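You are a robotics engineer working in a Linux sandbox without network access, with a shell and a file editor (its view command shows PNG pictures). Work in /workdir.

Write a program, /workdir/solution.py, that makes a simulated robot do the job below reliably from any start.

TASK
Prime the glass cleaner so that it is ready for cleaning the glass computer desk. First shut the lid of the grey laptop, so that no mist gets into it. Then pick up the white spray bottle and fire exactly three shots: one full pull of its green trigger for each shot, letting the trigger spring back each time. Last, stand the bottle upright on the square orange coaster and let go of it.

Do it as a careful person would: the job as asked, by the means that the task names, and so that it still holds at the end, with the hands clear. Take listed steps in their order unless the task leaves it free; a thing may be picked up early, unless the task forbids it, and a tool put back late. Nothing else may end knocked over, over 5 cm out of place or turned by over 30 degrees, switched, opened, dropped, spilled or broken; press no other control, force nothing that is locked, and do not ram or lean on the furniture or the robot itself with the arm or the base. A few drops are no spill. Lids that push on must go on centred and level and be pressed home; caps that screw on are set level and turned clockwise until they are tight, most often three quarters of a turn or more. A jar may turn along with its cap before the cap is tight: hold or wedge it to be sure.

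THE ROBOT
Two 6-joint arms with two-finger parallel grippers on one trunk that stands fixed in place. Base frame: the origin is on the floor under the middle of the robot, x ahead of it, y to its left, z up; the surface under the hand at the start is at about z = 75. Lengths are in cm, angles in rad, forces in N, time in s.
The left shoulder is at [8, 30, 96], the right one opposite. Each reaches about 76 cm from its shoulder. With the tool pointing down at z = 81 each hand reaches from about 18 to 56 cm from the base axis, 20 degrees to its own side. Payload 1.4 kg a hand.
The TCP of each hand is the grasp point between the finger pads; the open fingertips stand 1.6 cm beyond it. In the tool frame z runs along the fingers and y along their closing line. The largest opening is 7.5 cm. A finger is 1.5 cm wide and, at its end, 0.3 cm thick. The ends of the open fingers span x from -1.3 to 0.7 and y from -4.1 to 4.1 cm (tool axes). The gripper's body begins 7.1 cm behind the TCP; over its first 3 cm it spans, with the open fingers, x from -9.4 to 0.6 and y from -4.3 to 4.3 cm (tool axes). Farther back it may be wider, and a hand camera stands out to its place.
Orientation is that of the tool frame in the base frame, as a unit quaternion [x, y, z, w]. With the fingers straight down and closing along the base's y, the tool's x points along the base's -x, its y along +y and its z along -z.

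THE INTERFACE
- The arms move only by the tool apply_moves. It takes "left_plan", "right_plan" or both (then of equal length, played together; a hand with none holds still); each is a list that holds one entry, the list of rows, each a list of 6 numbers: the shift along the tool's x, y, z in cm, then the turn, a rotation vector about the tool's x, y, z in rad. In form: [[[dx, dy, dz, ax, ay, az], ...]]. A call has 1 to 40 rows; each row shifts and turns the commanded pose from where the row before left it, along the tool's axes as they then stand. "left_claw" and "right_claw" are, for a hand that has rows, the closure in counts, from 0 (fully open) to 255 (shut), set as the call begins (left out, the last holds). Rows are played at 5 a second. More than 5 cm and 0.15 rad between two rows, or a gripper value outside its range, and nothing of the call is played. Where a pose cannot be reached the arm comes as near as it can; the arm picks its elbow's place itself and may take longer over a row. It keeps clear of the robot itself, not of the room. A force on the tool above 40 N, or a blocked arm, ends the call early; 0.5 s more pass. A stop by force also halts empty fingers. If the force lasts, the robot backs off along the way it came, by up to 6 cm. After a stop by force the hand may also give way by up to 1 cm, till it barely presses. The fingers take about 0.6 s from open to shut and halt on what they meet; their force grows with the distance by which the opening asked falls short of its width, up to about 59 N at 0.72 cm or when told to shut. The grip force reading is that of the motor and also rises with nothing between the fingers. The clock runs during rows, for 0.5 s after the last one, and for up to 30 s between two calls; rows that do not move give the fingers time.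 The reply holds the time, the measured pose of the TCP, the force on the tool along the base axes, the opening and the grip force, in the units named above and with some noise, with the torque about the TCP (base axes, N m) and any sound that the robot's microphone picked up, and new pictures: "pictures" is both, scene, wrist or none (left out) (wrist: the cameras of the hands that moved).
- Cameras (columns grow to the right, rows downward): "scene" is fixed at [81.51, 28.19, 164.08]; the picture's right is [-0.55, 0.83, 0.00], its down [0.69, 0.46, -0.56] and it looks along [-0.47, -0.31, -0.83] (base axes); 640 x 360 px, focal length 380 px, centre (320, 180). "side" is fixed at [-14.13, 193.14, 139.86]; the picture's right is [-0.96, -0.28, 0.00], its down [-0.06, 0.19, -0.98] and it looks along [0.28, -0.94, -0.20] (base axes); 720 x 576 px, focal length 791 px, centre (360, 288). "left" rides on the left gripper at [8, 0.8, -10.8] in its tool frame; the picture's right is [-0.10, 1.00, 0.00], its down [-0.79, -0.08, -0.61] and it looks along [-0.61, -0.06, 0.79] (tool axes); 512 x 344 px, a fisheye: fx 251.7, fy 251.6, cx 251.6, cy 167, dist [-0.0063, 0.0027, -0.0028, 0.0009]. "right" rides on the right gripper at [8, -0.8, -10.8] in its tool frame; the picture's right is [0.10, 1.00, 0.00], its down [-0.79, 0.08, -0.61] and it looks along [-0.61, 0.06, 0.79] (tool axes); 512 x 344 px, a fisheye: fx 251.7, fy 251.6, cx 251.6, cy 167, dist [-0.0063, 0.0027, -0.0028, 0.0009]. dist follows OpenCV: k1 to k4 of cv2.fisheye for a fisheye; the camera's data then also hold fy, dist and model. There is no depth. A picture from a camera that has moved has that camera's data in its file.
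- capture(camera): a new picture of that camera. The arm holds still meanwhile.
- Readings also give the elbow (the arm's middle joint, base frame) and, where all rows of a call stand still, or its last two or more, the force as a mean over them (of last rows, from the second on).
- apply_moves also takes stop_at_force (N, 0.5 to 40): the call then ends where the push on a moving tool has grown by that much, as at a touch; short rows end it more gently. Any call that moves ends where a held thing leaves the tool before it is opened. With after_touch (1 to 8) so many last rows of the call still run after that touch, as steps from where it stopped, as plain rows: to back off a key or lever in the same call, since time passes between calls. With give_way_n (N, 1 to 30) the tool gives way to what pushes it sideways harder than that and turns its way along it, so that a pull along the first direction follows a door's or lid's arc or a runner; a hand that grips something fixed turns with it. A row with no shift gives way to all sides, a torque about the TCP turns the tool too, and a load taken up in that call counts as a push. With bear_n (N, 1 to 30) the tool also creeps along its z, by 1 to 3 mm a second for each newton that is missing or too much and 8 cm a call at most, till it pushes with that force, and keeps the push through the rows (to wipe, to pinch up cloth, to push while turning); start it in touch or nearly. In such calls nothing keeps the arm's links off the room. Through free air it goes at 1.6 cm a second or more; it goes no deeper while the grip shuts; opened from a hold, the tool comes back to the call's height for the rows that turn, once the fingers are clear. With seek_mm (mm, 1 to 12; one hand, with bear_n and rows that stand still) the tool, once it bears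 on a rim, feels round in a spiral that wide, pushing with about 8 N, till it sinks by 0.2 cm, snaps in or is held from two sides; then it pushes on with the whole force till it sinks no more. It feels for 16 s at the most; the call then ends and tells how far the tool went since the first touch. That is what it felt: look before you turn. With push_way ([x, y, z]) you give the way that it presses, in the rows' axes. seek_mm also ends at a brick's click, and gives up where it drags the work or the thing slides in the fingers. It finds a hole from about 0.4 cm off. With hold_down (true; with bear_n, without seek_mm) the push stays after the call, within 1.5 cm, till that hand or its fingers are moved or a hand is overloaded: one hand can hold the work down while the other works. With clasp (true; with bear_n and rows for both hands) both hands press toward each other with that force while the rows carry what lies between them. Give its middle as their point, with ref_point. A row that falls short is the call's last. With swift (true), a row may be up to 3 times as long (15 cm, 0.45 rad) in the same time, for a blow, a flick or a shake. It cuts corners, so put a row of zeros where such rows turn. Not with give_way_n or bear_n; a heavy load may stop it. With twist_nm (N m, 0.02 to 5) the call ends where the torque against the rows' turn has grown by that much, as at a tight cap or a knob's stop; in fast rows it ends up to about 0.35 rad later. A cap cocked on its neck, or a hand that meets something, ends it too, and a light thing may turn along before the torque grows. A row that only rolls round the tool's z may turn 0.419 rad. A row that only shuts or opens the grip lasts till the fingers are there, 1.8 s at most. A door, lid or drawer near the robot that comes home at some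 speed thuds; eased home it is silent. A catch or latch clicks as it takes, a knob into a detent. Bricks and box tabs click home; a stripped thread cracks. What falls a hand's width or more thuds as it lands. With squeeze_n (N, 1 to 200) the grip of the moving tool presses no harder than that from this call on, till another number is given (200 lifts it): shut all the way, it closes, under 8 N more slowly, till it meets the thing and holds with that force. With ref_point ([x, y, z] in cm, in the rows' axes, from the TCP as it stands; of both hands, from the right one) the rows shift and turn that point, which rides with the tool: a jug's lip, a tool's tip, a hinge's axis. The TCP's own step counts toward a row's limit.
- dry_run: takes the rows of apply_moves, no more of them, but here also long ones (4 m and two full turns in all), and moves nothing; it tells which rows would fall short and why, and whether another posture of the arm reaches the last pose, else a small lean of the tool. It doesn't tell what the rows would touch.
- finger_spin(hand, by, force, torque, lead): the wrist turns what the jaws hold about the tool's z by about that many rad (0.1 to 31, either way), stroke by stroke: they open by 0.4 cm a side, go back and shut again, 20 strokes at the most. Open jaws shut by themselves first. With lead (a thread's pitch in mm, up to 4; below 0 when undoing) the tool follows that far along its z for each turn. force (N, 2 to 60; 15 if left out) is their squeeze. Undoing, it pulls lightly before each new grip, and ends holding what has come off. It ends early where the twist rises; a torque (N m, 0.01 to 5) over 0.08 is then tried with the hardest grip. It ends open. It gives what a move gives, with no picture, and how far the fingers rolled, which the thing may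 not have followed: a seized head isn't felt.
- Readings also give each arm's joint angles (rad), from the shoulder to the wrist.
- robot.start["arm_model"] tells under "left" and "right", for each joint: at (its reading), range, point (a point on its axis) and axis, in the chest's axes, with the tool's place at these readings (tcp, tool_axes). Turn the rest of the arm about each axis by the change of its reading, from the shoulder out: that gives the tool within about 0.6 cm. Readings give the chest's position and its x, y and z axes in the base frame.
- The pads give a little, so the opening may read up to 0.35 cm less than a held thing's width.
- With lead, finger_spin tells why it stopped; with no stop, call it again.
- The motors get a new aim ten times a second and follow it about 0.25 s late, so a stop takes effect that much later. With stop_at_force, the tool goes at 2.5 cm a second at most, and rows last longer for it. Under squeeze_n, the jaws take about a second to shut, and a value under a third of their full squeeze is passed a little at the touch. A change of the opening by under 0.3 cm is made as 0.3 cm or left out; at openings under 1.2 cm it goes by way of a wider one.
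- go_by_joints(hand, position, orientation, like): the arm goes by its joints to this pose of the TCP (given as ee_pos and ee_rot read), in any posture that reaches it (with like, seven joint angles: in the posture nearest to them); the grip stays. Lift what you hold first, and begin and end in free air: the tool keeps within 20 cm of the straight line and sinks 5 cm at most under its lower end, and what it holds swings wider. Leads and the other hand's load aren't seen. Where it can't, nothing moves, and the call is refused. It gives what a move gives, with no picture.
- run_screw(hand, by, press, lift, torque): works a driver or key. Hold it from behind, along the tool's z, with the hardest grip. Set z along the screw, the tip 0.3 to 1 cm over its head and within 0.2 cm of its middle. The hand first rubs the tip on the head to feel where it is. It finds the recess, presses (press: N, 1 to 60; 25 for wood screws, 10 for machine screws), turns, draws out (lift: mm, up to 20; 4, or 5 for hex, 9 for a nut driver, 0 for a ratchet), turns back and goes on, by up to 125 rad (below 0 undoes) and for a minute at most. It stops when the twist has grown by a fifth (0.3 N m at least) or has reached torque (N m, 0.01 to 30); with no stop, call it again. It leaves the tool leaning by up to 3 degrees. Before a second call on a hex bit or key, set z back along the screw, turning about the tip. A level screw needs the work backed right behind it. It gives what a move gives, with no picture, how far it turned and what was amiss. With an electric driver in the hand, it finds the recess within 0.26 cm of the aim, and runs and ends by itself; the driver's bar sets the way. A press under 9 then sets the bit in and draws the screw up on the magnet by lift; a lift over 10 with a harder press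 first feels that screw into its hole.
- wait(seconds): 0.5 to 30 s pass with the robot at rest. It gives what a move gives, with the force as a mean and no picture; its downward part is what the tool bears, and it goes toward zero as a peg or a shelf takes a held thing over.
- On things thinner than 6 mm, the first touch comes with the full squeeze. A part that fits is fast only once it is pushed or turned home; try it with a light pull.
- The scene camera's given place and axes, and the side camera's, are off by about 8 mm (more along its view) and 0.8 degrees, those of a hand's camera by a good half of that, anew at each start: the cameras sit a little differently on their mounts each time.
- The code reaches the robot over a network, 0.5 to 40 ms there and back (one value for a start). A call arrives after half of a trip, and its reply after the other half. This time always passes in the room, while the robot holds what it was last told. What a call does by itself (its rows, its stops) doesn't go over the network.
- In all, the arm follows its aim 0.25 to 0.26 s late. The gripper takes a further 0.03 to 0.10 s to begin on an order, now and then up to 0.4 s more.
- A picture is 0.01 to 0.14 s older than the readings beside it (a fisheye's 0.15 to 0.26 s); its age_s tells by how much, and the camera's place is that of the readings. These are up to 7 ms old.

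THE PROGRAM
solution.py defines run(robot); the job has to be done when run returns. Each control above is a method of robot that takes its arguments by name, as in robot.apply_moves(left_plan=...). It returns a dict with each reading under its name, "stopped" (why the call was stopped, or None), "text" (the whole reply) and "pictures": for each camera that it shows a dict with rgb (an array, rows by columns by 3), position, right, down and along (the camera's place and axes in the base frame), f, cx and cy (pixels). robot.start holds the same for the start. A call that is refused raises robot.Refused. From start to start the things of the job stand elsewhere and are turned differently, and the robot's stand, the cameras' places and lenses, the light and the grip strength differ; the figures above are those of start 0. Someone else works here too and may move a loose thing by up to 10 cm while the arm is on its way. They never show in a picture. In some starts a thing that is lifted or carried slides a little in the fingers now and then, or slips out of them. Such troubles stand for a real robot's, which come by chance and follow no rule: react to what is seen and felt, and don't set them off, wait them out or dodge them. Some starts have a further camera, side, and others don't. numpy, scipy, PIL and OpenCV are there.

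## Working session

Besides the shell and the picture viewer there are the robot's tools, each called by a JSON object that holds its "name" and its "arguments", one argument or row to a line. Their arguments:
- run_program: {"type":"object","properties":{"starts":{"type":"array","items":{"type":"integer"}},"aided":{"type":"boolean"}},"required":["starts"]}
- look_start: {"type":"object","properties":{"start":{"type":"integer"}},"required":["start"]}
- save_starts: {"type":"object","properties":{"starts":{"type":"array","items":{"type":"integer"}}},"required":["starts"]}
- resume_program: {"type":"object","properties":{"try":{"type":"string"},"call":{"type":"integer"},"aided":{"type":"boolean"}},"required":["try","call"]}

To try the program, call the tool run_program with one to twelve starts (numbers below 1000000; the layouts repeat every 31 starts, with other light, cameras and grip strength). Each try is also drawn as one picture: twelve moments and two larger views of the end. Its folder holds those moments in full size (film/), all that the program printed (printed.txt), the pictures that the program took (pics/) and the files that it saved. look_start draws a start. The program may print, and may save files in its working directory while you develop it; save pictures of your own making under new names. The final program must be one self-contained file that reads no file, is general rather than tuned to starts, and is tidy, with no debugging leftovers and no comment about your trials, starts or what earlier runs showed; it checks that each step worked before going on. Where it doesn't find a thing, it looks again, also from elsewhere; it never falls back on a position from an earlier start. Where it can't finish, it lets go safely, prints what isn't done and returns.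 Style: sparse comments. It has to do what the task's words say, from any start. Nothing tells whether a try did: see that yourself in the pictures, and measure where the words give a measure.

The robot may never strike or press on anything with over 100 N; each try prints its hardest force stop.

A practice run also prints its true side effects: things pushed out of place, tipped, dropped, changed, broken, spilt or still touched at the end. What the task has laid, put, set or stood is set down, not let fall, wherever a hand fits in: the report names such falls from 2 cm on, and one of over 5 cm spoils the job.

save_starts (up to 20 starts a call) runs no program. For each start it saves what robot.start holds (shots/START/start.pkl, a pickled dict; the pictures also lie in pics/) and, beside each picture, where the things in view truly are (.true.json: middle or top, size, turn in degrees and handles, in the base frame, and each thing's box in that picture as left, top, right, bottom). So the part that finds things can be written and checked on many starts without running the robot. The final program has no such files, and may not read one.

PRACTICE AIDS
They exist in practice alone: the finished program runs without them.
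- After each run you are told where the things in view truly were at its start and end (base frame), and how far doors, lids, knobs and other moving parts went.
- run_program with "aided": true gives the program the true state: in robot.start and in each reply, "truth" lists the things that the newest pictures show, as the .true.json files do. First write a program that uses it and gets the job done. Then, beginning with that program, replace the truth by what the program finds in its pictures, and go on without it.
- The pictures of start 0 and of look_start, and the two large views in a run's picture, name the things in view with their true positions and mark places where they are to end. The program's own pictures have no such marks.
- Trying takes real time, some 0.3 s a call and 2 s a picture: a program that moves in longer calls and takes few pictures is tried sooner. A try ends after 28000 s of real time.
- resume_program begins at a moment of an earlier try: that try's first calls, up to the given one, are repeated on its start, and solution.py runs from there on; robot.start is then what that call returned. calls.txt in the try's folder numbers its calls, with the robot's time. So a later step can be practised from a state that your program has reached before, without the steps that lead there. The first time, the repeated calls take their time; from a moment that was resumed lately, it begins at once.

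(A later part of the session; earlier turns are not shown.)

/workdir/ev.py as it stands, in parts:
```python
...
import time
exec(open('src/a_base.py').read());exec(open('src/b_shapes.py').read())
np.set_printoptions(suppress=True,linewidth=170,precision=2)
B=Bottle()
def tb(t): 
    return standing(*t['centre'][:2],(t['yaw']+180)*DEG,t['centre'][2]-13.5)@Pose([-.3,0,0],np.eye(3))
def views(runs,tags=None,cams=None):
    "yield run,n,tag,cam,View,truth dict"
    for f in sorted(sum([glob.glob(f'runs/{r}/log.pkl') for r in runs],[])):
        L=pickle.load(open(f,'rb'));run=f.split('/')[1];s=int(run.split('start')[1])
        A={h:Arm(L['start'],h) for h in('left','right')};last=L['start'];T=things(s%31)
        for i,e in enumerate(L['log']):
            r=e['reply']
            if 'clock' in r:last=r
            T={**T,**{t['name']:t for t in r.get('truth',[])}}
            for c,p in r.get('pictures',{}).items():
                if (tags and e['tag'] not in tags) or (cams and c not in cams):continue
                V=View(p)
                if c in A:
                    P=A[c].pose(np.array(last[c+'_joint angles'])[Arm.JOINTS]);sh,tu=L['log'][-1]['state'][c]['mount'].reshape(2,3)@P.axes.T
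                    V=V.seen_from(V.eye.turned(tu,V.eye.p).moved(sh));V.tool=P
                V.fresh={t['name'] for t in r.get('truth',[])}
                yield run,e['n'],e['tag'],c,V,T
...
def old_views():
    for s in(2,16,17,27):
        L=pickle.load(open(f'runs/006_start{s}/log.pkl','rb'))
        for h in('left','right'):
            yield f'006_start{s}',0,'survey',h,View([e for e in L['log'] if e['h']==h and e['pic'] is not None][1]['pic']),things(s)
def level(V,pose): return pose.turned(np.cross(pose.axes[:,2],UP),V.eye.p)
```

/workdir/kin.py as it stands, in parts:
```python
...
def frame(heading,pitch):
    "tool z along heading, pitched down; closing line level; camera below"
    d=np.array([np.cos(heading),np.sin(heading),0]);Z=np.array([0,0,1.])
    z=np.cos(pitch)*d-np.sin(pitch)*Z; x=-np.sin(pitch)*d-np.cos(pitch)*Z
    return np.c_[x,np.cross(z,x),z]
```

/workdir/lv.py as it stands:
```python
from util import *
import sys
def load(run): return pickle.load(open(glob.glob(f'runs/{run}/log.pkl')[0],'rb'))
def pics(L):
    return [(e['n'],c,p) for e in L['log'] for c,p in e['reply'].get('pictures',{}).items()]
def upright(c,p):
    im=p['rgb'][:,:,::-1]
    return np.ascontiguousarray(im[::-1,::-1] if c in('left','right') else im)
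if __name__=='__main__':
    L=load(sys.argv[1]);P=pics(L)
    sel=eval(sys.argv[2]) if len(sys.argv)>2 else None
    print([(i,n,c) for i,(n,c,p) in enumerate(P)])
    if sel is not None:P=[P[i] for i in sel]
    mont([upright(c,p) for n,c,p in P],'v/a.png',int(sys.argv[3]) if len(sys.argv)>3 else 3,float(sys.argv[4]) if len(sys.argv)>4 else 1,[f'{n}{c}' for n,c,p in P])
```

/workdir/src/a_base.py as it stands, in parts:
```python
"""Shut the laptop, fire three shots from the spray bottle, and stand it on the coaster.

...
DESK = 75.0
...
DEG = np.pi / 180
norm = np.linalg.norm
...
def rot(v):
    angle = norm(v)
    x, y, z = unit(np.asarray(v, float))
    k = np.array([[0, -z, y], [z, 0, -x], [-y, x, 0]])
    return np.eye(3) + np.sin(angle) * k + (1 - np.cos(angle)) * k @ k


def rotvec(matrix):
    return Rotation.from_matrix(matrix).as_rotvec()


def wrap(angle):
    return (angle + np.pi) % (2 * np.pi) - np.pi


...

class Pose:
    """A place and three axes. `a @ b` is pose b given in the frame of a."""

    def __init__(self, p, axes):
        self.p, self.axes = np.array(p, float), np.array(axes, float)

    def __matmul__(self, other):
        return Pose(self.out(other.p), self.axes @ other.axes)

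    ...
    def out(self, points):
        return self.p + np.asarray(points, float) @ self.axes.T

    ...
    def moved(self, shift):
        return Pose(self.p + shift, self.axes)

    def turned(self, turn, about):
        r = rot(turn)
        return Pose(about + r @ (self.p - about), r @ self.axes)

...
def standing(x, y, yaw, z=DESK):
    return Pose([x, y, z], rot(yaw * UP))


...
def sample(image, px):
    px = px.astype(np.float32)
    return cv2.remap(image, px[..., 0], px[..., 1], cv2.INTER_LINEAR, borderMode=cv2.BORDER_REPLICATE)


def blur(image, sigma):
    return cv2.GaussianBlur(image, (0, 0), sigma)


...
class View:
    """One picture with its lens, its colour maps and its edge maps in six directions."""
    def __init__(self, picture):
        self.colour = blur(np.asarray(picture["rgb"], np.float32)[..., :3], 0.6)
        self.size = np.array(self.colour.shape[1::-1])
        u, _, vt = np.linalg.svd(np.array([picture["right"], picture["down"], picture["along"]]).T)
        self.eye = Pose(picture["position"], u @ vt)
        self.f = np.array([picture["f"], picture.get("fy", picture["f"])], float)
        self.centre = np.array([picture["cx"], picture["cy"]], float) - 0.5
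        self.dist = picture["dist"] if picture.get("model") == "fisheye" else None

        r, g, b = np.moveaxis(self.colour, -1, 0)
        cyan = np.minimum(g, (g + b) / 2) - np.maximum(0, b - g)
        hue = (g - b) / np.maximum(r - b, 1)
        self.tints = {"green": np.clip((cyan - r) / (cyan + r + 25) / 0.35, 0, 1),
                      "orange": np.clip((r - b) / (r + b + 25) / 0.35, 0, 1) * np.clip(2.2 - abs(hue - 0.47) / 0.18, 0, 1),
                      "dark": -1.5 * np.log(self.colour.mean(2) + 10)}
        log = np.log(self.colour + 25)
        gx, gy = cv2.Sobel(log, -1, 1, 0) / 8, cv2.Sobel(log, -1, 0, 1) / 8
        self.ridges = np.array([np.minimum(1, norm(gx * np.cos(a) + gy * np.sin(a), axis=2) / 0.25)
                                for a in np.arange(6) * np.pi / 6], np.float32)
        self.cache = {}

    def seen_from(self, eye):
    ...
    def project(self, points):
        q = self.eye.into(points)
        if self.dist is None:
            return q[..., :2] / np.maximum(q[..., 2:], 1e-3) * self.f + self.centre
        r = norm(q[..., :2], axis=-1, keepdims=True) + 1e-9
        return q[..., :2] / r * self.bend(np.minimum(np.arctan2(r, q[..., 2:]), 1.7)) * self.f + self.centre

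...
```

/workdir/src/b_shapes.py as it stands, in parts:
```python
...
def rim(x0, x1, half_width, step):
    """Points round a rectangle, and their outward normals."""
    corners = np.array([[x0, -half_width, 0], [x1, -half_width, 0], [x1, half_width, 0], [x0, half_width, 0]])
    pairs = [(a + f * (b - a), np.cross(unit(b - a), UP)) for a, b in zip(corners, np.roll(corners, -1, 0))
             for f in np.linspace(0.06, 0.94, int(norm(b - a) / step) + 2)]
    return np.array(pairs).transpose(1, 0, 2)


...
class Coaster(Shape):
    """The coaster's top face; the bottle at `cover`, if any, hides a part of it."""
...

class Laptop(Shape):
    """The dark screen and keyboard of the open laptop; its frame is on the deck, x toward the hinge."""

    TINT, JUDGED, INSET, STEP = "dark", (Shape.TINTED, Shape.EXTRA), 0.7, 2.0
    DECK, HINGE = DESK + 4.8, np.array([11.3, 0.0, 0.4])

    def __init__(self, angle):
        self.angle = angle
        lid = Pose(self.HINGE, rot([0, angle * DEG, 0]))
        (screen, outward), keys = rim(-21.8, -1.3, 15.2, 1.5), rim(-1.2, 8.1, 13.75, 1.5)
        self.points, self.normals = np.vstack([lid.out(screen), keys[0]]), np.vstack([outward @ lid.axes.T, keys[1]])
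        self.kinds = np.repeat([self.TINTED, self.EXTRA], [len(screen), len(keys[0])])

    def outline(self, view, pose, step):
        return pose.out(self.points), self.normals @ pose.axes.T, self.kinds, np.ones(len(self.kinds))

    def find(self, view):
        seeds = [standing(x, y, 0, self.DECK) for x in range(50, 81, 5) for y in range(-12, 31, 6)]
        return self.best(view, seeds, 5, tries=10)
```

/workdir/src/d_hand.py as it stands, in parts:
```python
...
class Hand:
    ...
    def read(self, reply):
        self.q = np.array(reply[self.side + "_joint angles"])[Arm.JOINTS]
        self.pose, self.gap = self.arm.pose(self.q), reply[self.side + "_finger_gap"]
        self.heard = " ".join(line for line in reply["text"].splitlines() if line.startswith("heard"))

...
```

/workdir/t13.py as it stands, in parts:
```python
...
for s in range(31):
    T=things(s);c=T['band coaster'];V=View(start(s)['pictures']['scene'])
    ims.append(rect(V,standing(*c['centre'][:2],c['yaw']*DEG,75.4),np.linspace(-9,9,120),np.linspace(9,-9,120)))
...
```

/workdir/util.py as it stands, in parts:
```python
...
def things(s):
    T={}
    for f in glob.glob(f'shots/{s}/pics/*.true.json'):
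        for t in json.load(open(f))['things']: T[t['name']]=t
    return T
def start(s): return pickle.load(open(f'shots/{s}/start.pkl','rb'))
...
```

View /workdir/v/a.png

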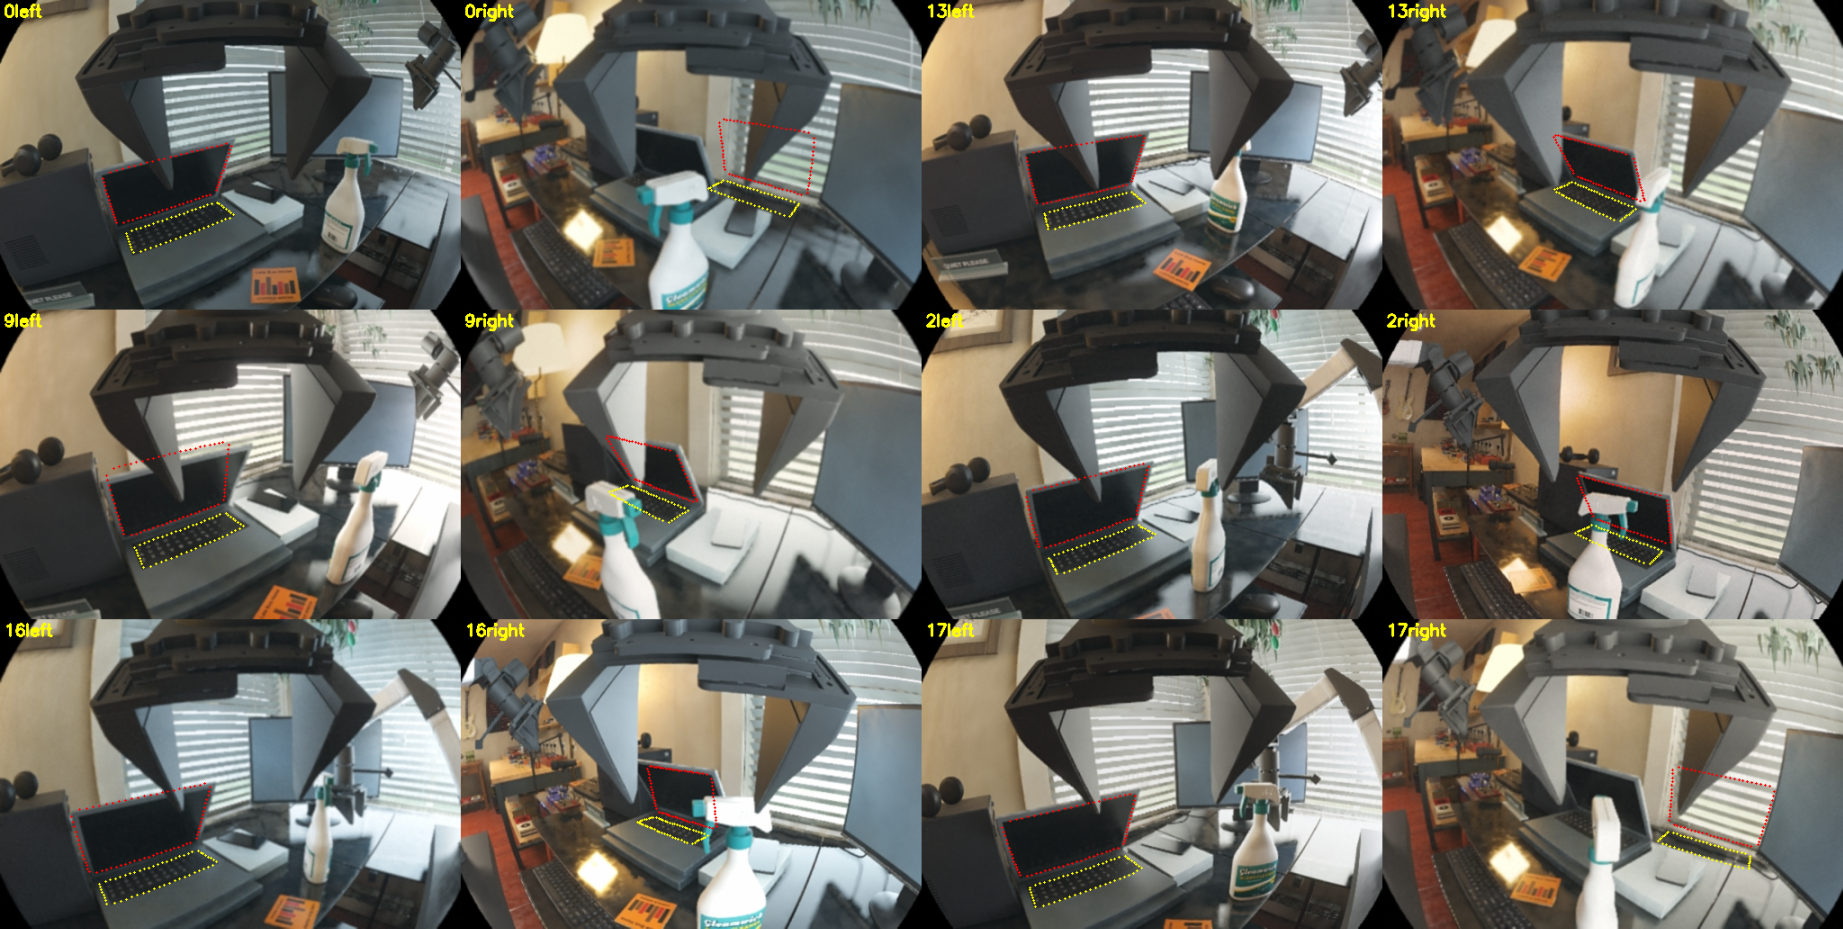

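```bash
cd /workdir; python - <<'E'
s=open('src/b_shapes.py').read()
a=s.index('class Laptop(Shape)')
s=s[:a]+'''class Laptop:
    """The open laptop: a dark, even screen and a dark, busy keyboard, both framed in even grey.

    Its frame lies in the middle of the deck, with x toward the hinge.
    """

    DECK, HINGE = DESK + 4.8, np.array([11.3, 0.0, 0.4])
    SCREEN, KEYS, PALM = (-21.8, -1.3, 15.2), (-1.2, 8.1, 13.75), (-11.5, -1.2, 16.0)

    def __init__(self):
        self.parts = []
        for x0, x1, half in (self.SCREEN, self.KEYS, self.PALM):
            points, normals = rim(x0, x1, half, 2.5)
            area = list(itertools.product(np.linspace(x0 + 2, x1 - 2, 4), np.linspace(2 - half, half - 2, 11), [0]))
            self.parts.append((points + normals * np.array([0.5, 1.5, -0.5, -1.5])[:, None, None], np.array(area)))

    def match(self, view, pose, angle, shifts=np.zeros((1, 3))):
        def seen(image, frame, points):
            return sample(image, view.project(frame.out(points).reshape(-1, 3) + shifts[:, None]))

        def contrast(frame, rims):
            outer, inner = np.split(seen(view.bright, frame, rims), 2, axis=1)
            return np.tanh((outer - inner) / 0.15).mean(1)

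        def busy(frame, area):
            return np.tanh(seen(view.busy, frame, area) / 0.2).mean(1)

        lid = pose @ Pose(self.HINGE, rot([0, angle, 0]))
        screen, keys, palm = self.parts
        return (contrast(lid, screen[0]) + contrast(pose, keys[0]) - busy(lid, screen[1]) - busy(pose, palm[1])
                + 0.3 * busy(pose, keys[1])) / 2

    def refine(self, view, guess, angle):
        def posed(x):
            return guess.turned(x[3:6], guess.p).moved(x[:3])

        def worth(x):
            return self.match(view, posed(x), x[6])[0] - 3 * x[3:5] @ x[3:5] - 0.5 * x[5] ** 2

        x = np.r_[np.zeros(6), angle]
        for size in (1.0, 0.4):
            x = polish(worth, x, size * np.array([1, 1, 1, 0.04, 0.04, 0.05, 0.08]))
        return worth(x), posed(x), x[6]

    def find(self, view):
        """(quality, pose, angle of the lid)."""
        shifts = np.array(list(itertools.product(range(48, 83, 2), range(-14, 33, 2), np.arange(-4.5, 5, 1.5))))
        seeds = []
        for angle in np.array([50, 60, 72, 85]) * DEG:
            score = self.match(view, standing(0, 0, 0, self.DECK), angle, shifts)
            seeds += [(score[i], standing(0, 0, 0, self.DECK).moved(shifts[i]), angle) for i in np.argsort(-score)[:3]]
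        seeds.sort(key=lambda seed: -seed[0])
        return max((self.refine(view, pose, angle) for _, pose, angle in seeds[:6]), key=lambda hit: hit[0])


'''
open('src/b_shapes.py','w').write(s)
s=open('src/a_base.py').read()
s=s.replace(''',
                      "dark": -1.5 * np.log(self.colour.mean(2) + 10)}''','}')
s=s.replace('''        self.cache = {}
''','''        self.bright, self.busy = log.mean(2), blur(self.ridges.max(0), 1.0)
        self.cache = {}
''')
s=s.replace('''class Pose:''','''def polish(worth, x, steps):
    simplex = x + np.vstack([np.zeros(len(x)), np.diag(steps)])
    return minimize(lambda x: -worth(x), x, method="Nelder-Mead",
                    options={"initial_simplex": simplex, "xatol": 0.01, "fatol": 5e-4}).x


class Pose:''')
open('src/a_base.py','w').write(s)
E
cat > t14.py <<'E'
from ev import *
ims=[];lab=[];LP=Laptop();data=[]
for run,n,tag,c,V,T in [*views(['009*'],['survey','shut'],['left','right']),*old_views()]:
    t=time.time();q,p,a=LP.find(V)
    tr=standing(*T['laptop']['centre'][:2],0,79.8)
    print(run,tag,c,'%.2f %.0f'%(q,a/DEG),'err',p.p-tr.p,'lev',level(V,p).p-tr.p,rotvec(p.axes)/DEG,'%.1fs'%(time.time()-t))
    if tag=='survey' and c=='left':data.append((V,p))
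for it in range(4):
    def tot(v):
        LP.SCREEN=(v[0],v[1],v[2]);LP.KEYS=(v[3],v[4],v[5]);LP.__init__()
        return np.mean([LP.match(V,p,60*DEG)[0] for V,p in data])
    v=polish(tot,np.r_[LP.SCREEN,LP.KEYS],np.full(6,0.3));print(v,tot(v))
    data=[(V,(lambda f:f(polish(lambda x:LP.match(V,f(x),60*DEG)[0]-3*x[3:5]@x[3:5],np.zeros(6),[.4,.4,.4,.02,.02,.02])))(lambda x:p.turned(x[3:6],p.p).moved(x[:3]))) for V,p in data]
print(np.array([level(V,p).p for V,p in data]))
E
python t14.py
```

```text
009_start0 survey left 0.72 62 err [ 1.53 -0.55 -2.65] lev [ 1.4   0.71 -3.3 ] [-2.01 -0.23 -1.62] 1.4s
009_start0 survey right -0.02 67 err [-15.68   8.11  -4.8 ] lev [-14.33   5.68  -7.02] [3.64 1.92 2.41] 1.2s
009_start0 shut left 0.20 73 err [12.56  9.85 -0.84] lev [12.9  11.38 -0.42] [-2.65  0.51 -3.49] 1.3s
009_start0 shut right 0.06 71 err [-16.68  -2.52  -3.9 ] lev [-17.    -2.66  -4.3 ] [ 0.21 -0.5   3.95] 1.2s
009_start13 survey left 0.64 59 err [0.46 0.58 1.66] lev [-0.38 -0.52  0.86] [ 2.03 -1.49 -1.97] 1.3s
009_start13 survey right 0.52 65 err [ 0.7   1.56 -7.47] lev [ 1.49  0.94 -7.18] [0.88 1.12 0.68] 1.4s
009_start13 shut left 0.13 60 err [13.36  8.17  2.83] lev [13.45  8.54  2.95] [-0.7   0.18  0.3 ] 1.2s
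009_start13 shut right 0.14 42 err [ 8.83  4.   -4.67] lev [10.67  4.16 -1.52] [-0.19  2.93  2.83] 1.2s
009_start9 survey left 0.68 59 err [-0.24  0.29  1.56] lev [-0.26 -0.13  1.74] [ 0.77 -0.03  0.8 ] 1.2s
009_start9 survey right 0.04 63 err [ 2.65  4.44 -2.39] lev [ 0.73  4.52 -4.43] [-0.14 -3.03  0.3 ] 1.2s
009_start9 shut left 0.15 51 err [ 8.69 13.14  4.6 ] lev [ 8.31 13.72  3.96] [-1.15 -0.77 -1.64] 1.1s
009_start9 shut right 0.18 55 err [19.03  6.33 -3.24] lev [16.81  6.26 -6.65] [-0.   -3.35  3.77] 1.1s
006_start2 survey left 0.54 58 err [-0.53 -1.74  1.64] lev [-0.75 -1.06  0.84] [-1.33 -0.41  0.21] 1.3s
006_start2 survey right 0.17 60 err [-2.27 -1.83 -4.04] lev [-0.54 -2.35 -2.24] [ 0.83  2.94 -2.2 ] 1.1s
006_start16 survey left 0.59 58 err [-0.03  1.25  1.33] lev [-0.83  1.25  0.21] [-0.04 -1.53  2.16] 1.1s
006_start16 survey right 0.43 62 err [3.21 1.5  1.86] lev [ 0.19  1.3  -2.67] [ 0.29 -5.52  1.56] 1.2s
006_start17 survey left 0.68 62 err [ 1.96  0.28 -1.95] lev [ 1.54  0.92 -2.76] [-1.1  -0.74 -1.05] 1.2s
006_start17 survey right 0.20 62 err [1.57 1.97 2.1 ] lev [ 1.03  0.37 -1.03] [ 3.05 -0.98 -1.91] 1.2s
006_start27 survey left 0.66 59 err [-0.86  0.72  0.13] lev [-0.69 -0.49  0.91] [ 2.3   0.4  -4.34] 1.3s
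006_start27 survey right 0.34 62 err [ 0.06  1.68 -1.41] lev [-1.26  2.23 -2.31] [-1.04 -2.28  2.85] 1.3s
[-21.38  -1.01  15.03  -1.33   8.32  13.76] 0.63521755
[-21.44  -0.95  15.02  -1.35   8.31  13.77] 0.6488437
[-21.47  -0.91  15.03  -1.35   8.29  13.76] 0.6521409
[-21.47  -0.91  15.03  -1.35   8.29  13.76] 0.6538974
[[65.41 15.7  77.6 ]
 [68.03 14.13 80.01]
 [58.06 14.61 80.67]
 [67.16  9.05 80.28]
 [63.11 16.2  79.87]
 [65.76 15.43 78.69]
 [63.16 14.13 80.59]]
```

```bash
cd /workdir; sed -i 's/(-21.8, -1.3, 15.2), (-1.2, 8.1, 13.75), (-11.5, -1.2, 16.0)/(-21.5, -0.9, 15.0), (-1.35, 8.3, 13.75), (-11.5, -1.35, 16.0)/' src/b_shapes.py
cat > t15.py <<'E'
from ev import *
C=Coaster(B)
def rep(V,T):
    t=time.time();q,p=B.find(V);tr=tb(T['spray bottle']);t1=time.time()-t
    s='B %.2f '%q+('%4.1f %4.1f %4.1f %4.0f'%(*(p.out(B.COLLAR)-tr.out(B.COLLAR)),wrap(p.yaw-tr.yaw)/DEG) if p is not None else '-')
    bad=p is None or norm(p.p-tr.p)>6 or abs(wrap(p.yaw-tr.yaw))>25*DEG
    q,p=C.find(V);c=np.array(T['band coaster']['centre'])+[0,0,.2]
    return s+('!' if bad else ' ')+' C %.2f '%q+('%4.1f %4.1f %4.1f'%tuple(p.p-c)+('!' if norm(p.p-c)>6 else ' ') if p is not None else '-')+' %.0fs'%t1
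if __name__=='__main__':
  for s in range(31):
    st=start(s);T=things(s)
    print('%2d'%s,rep(View(st['pictures']['scene']),T),'|',rep(View(st['pictures']['side']),T))
  for run,n,tag,c,V,T in [*views(['009*'],['shut','turned'],['left','right']),*old_views()]:
    print(run,tag,c,rep(V,T))
E
python t15.py
```

```text
 0 B 0.75  0.2 -1.5  1.5    1  C 0.90  0.1 -1.7  1.5  1s | B 0.71 -0.3 -2.1  0.7    5  C 0.68 -3.3  9.4  4.3! 3s
 1 B 0.83  0.3  1.3  0.8   -0  C 0.82 -0.3  0.9  0.2  1s | B 0.76  0.9  0.0  0.2    0  C 0.42 -0.2 -2.9  1.7  3s
 2 B 0.83 -0.8 -1.3 -1.5    0  C 0.98 -0.4 -1.0 -0.7  2s | B 0.64  1.2  2.2  2.6   -6  C 0.29  8.8 -3.1  2.0! 3s
 3 B 0.65 -2.0 -1.2 -0.1   -0  C 0.95 -1.5  0.0  0.8  2s | B 0.61 -0.1 -0.4  0.6   -1  C 0.37  6.5 -30.8  1.4! 3s
 4 B 0.81  0.9 -2.4  1.8    1  C 0.63  1.3 -1.9  2.8  1s | B 0.43  0.4 -0.2 -1.1    4  C 0.45  0.3 -7.7 -4.2! 1s
 5 B 0.73  0.1 -1.0 -2.7   -1  C 0.96  0.5 -0.1 -0.6  1s | B 0.53 -0.6 -0.6 -0.3   -1  C 0.75  0.6 -2.5  1.0  2s
 6 B 0.73 -0.9  0.3  1.9   -1  C 0.95 -1.2  0.3  2.3  1s | B 0.65 -1.1 -3.1 -0.1    0  C 0.65 -3.3  4.4  2.5! 3s
 7 B 0.89 -0.2 -0.1 -0.2   -0  C 0.96  0.2 -0.5  0.5  2s | B 0.77  0.2 -0.8  0.9   -1  C 0.94  0.1 -0.9  0.7  1s
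 8 B 0.84  0.5  1.1 -0.9   -1  C 0.97  1.7 -0.2  0.1  2s | B 0.63  0.3  0.1 -0.5    0  C 0.79  0.5  0.9 -0.1  2s
 9 B 0.85  0.7  0.0  1.4    0  C 0.93  1.1 -0.2  1.4  2s | B 0.79 -0.1 -0.6  0.7    1  C 0.42  1.0  6.2 -2.8! 3s
10 B 0.68  1.1  1.2  0.1    1  C 0.97  1.0  2.1  1.2  1s | B 0.34  0.2 -7.9 -2.6 -141! C 0.35  0.1  0.0 -0.4  3s
11 B 0.87 -0.3  0.8  0.4    0  C 0.74  0.3  0.5  1.6  2s | B 0.66 -0.5 -2.1 -0.9   -0  C 0.54  0.7  0.5  0.6  3s
12 B 0.87  0.4  1.4  0.2    1  C 0.65  0.6  2.2  1.6  2s | B 0.80  0.6 -0.8 -0.3    2  C 0.71 -4.2  7.5  2.7! 4s
13 B 0.75  1.7 -0.0  0.7    1  C 0.96  2.5  0.5  1.6  2s | B 0.65  0.6  0.5 -0.3   -0  C 0.47  2.0 -47.1 -1.9! 4s
14 B 0.85 -0.5 -0.0 -0.5   -0  C 0.71  0.3 -0.9  0.5  2s | B 0.69 -0.2 -0.3  0.2   -0  C 0.40  1.1  4.3  3.2  4s
15 B 0.79  0.1  1.1  2.6   -0  C 0.95  0.2  0.7  2.4  1s | B 0.62  1.8  1.1  1.0    2  C 0.76  1.7  0.6  0.8  4s
16 B 0.78 -1.5  0.6 -0.3   -1  C 0.96 -0.8  1.8  1.6  2s | B 0.66 -2.3 -0.8 -0.5    1  C 0.78 -2.6  0.9  0.0  4s
17 B 0.90  0.6 -0.0  1.1   -0  C 0.95  0.3 -0.2  1.1  2s | B 0.61 -0.9  0.3 -0.3   -0  C 0.68 -0.1  1.0  0.0  3s
18 B 0.82 -1.6 -1.8  0.3   -0  C 0.99 -1.7 -1.9  0.4  1s | B 0.68 -0.4  0.8  0.8    0  C 0.40 -0.5  4.6  3.1  3s
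19 B 0.71  0.8  2.1  2.0   -2  C 0.95  1.9  2.0  2.6  1s | B 0.75 -1.0 -0.2  0.4    1  C 0.37 -0.5 -1.8  1.3  3s
20 B 0.67  0.5 -0.0  0.6    0  C 0.88  0.7 -0.1  1.2  2s | B 0.35  0.2 -0.8 -0.1  -12  C 0.46  0.2 -1.3  0.2  2s
21 B 0.69 -0.2  0.6 -0.3   -0  C 0.89 -0.9  1.0 -1.1  1s | B 0.61  0.7 -0.4  0.9   -2  C 0.59  0.7  0.7  1.4  4s
22 B 0.74 -2.1 -1.1  1.2    0  C 0.66 -1.8 -0.2  2.7  2s | B 0.66  0.5 -0.5  0.8   -1  C 0.41  0.0 -1.6  1.6  3s
23 B 0.76 -0.3  0.9  2.3   -0  C 0.44 -0.3  0.3  2.3  1s | B 0.71  0.9 -1.9  0.2    1  C 0.72 -0.3  2.1  1.8  3s
24 B 0.80  2.4  0.6  2.9    1  C 0.87  1.6 -0.4  1.3  1s | B 0.65 -0.5 -0.9  1.3   -1  C 0.47 -0.1  5.8  3.9! 4s
25 B 0.92  2.0  0.4  0.7    0  C 0.95  2.3  0.0  1.0  1s | B 0.38  0.6  2.6  0.8    4  C 0.67  0.7 -0.4 -0.3  2s
26 B 0.90  1.7  0.2  0.9   -1  C 0.90  1.4  0.5  0.5  2s | B 0.61 -0.8  0.5 -0.1   -2  C 0.82 -1.5  1.4  0.6  3s
27 B 0.71 -0.6 -0.8  0.6   -1  C 0.95  0.5  0.6  2.5  2s | B 0.79  1.0 -0.8 -0.8    2  C 0.74 -0.3  2.2  0.3  4s
28 B 0.81 -0.0  1.2  1.1    1  C 0.72  0.2  1.2  1.1  2s | B 0.48 -0.5 -2.2 -0.5    1  C 0.48 -0.4  0.5  0.3  3s
29 B 0.77  2.1  0.3  0.8   -1  C 0.95  2.1 -0.5  0.2  1s | B 0.63  0.6 -0.5 -1.4    1  C 0.58 -0.9  3.4  0.1  3s
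30 B 0.88 -0.4 -0.7  1.2   -0  C 0.97  0.2 -0.7  1.4  3s | B 0.88  0.3  0.4 -0.8   -1  C 0.98  0.4  0.3 -0.1  1s
009_start0 shut left B 0.72  0.2  0.1 -0.6    1  C 0.75 -0.9  0.5  0.1  3s
009_start0 shut right B 0.65  0.0 -0.2 -0.1   -0  C 0.54 -0.6 -1.4  0.7  2s
009_start0 turned left B 0.68  0.1  0.7 -0.4    2  C 0.72 -1.0  1.0  0.2  3s
009_start0 turned right B 0.61  0.1 -0.2 -0.2    0  C 0.52 -0.6 -1.5  0.7  2s
009_start13 shut left B 0.33  4.6 -6.9 -3.6  -64! C 0.75  0.4  1.7  0.6  2s
009_start13 shut right B 0.46 -1.1 -0.5 -2.8   -0  C 0.49 -2.6 -0.6 -2.7  1s
009_start9 shut left B 0.60  0.6 -0.1  0.2    1  C 0.79  0.6  0.3  0.8  2s
009_start9 shut right B 0.63 -0.5 -0.2  0.0    4  C 0.36 -1.1 -2.2  0.9  2s
006_start2 survey left B 0.61 -0.8 -1.1  1.7    0  C 0.24  2.5 -5.9 -3.1! 2s
006_start2 survey right B 0.79 -1.0 -1.2 -2.0   -5  C 0.30 -16.0 21.4  0.3! 2s
006_start16 survey left B 0.48  2.0  0.4  0.2    2  C 0.68  0.7  1.4  1.7  3s
006_start16 survey right B 0.63  0.5 -0.0  2.1    1  C 0.62  2.7 -0.5  1.4  3s
006_start17 survey left B 0.57  0.8  0.6 -0.8    0  C 0.55  2.4 -0.9 -3.3  3s
006_start17 survey right B 0.61 -0.3  0.2  1.1   -0  C 0.47 -0.4  0.3  3.2  1s
006_start27 survey left B 0.58 -1.7  0.8 -1.9   -4  C 0.29 -11.5 -15.9 -1.1! 3s
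006_start27 survey right B 0.55  0.4  0.6 -0.0    1  C 0.47 -0.6  0.2 -1.6  2s
```

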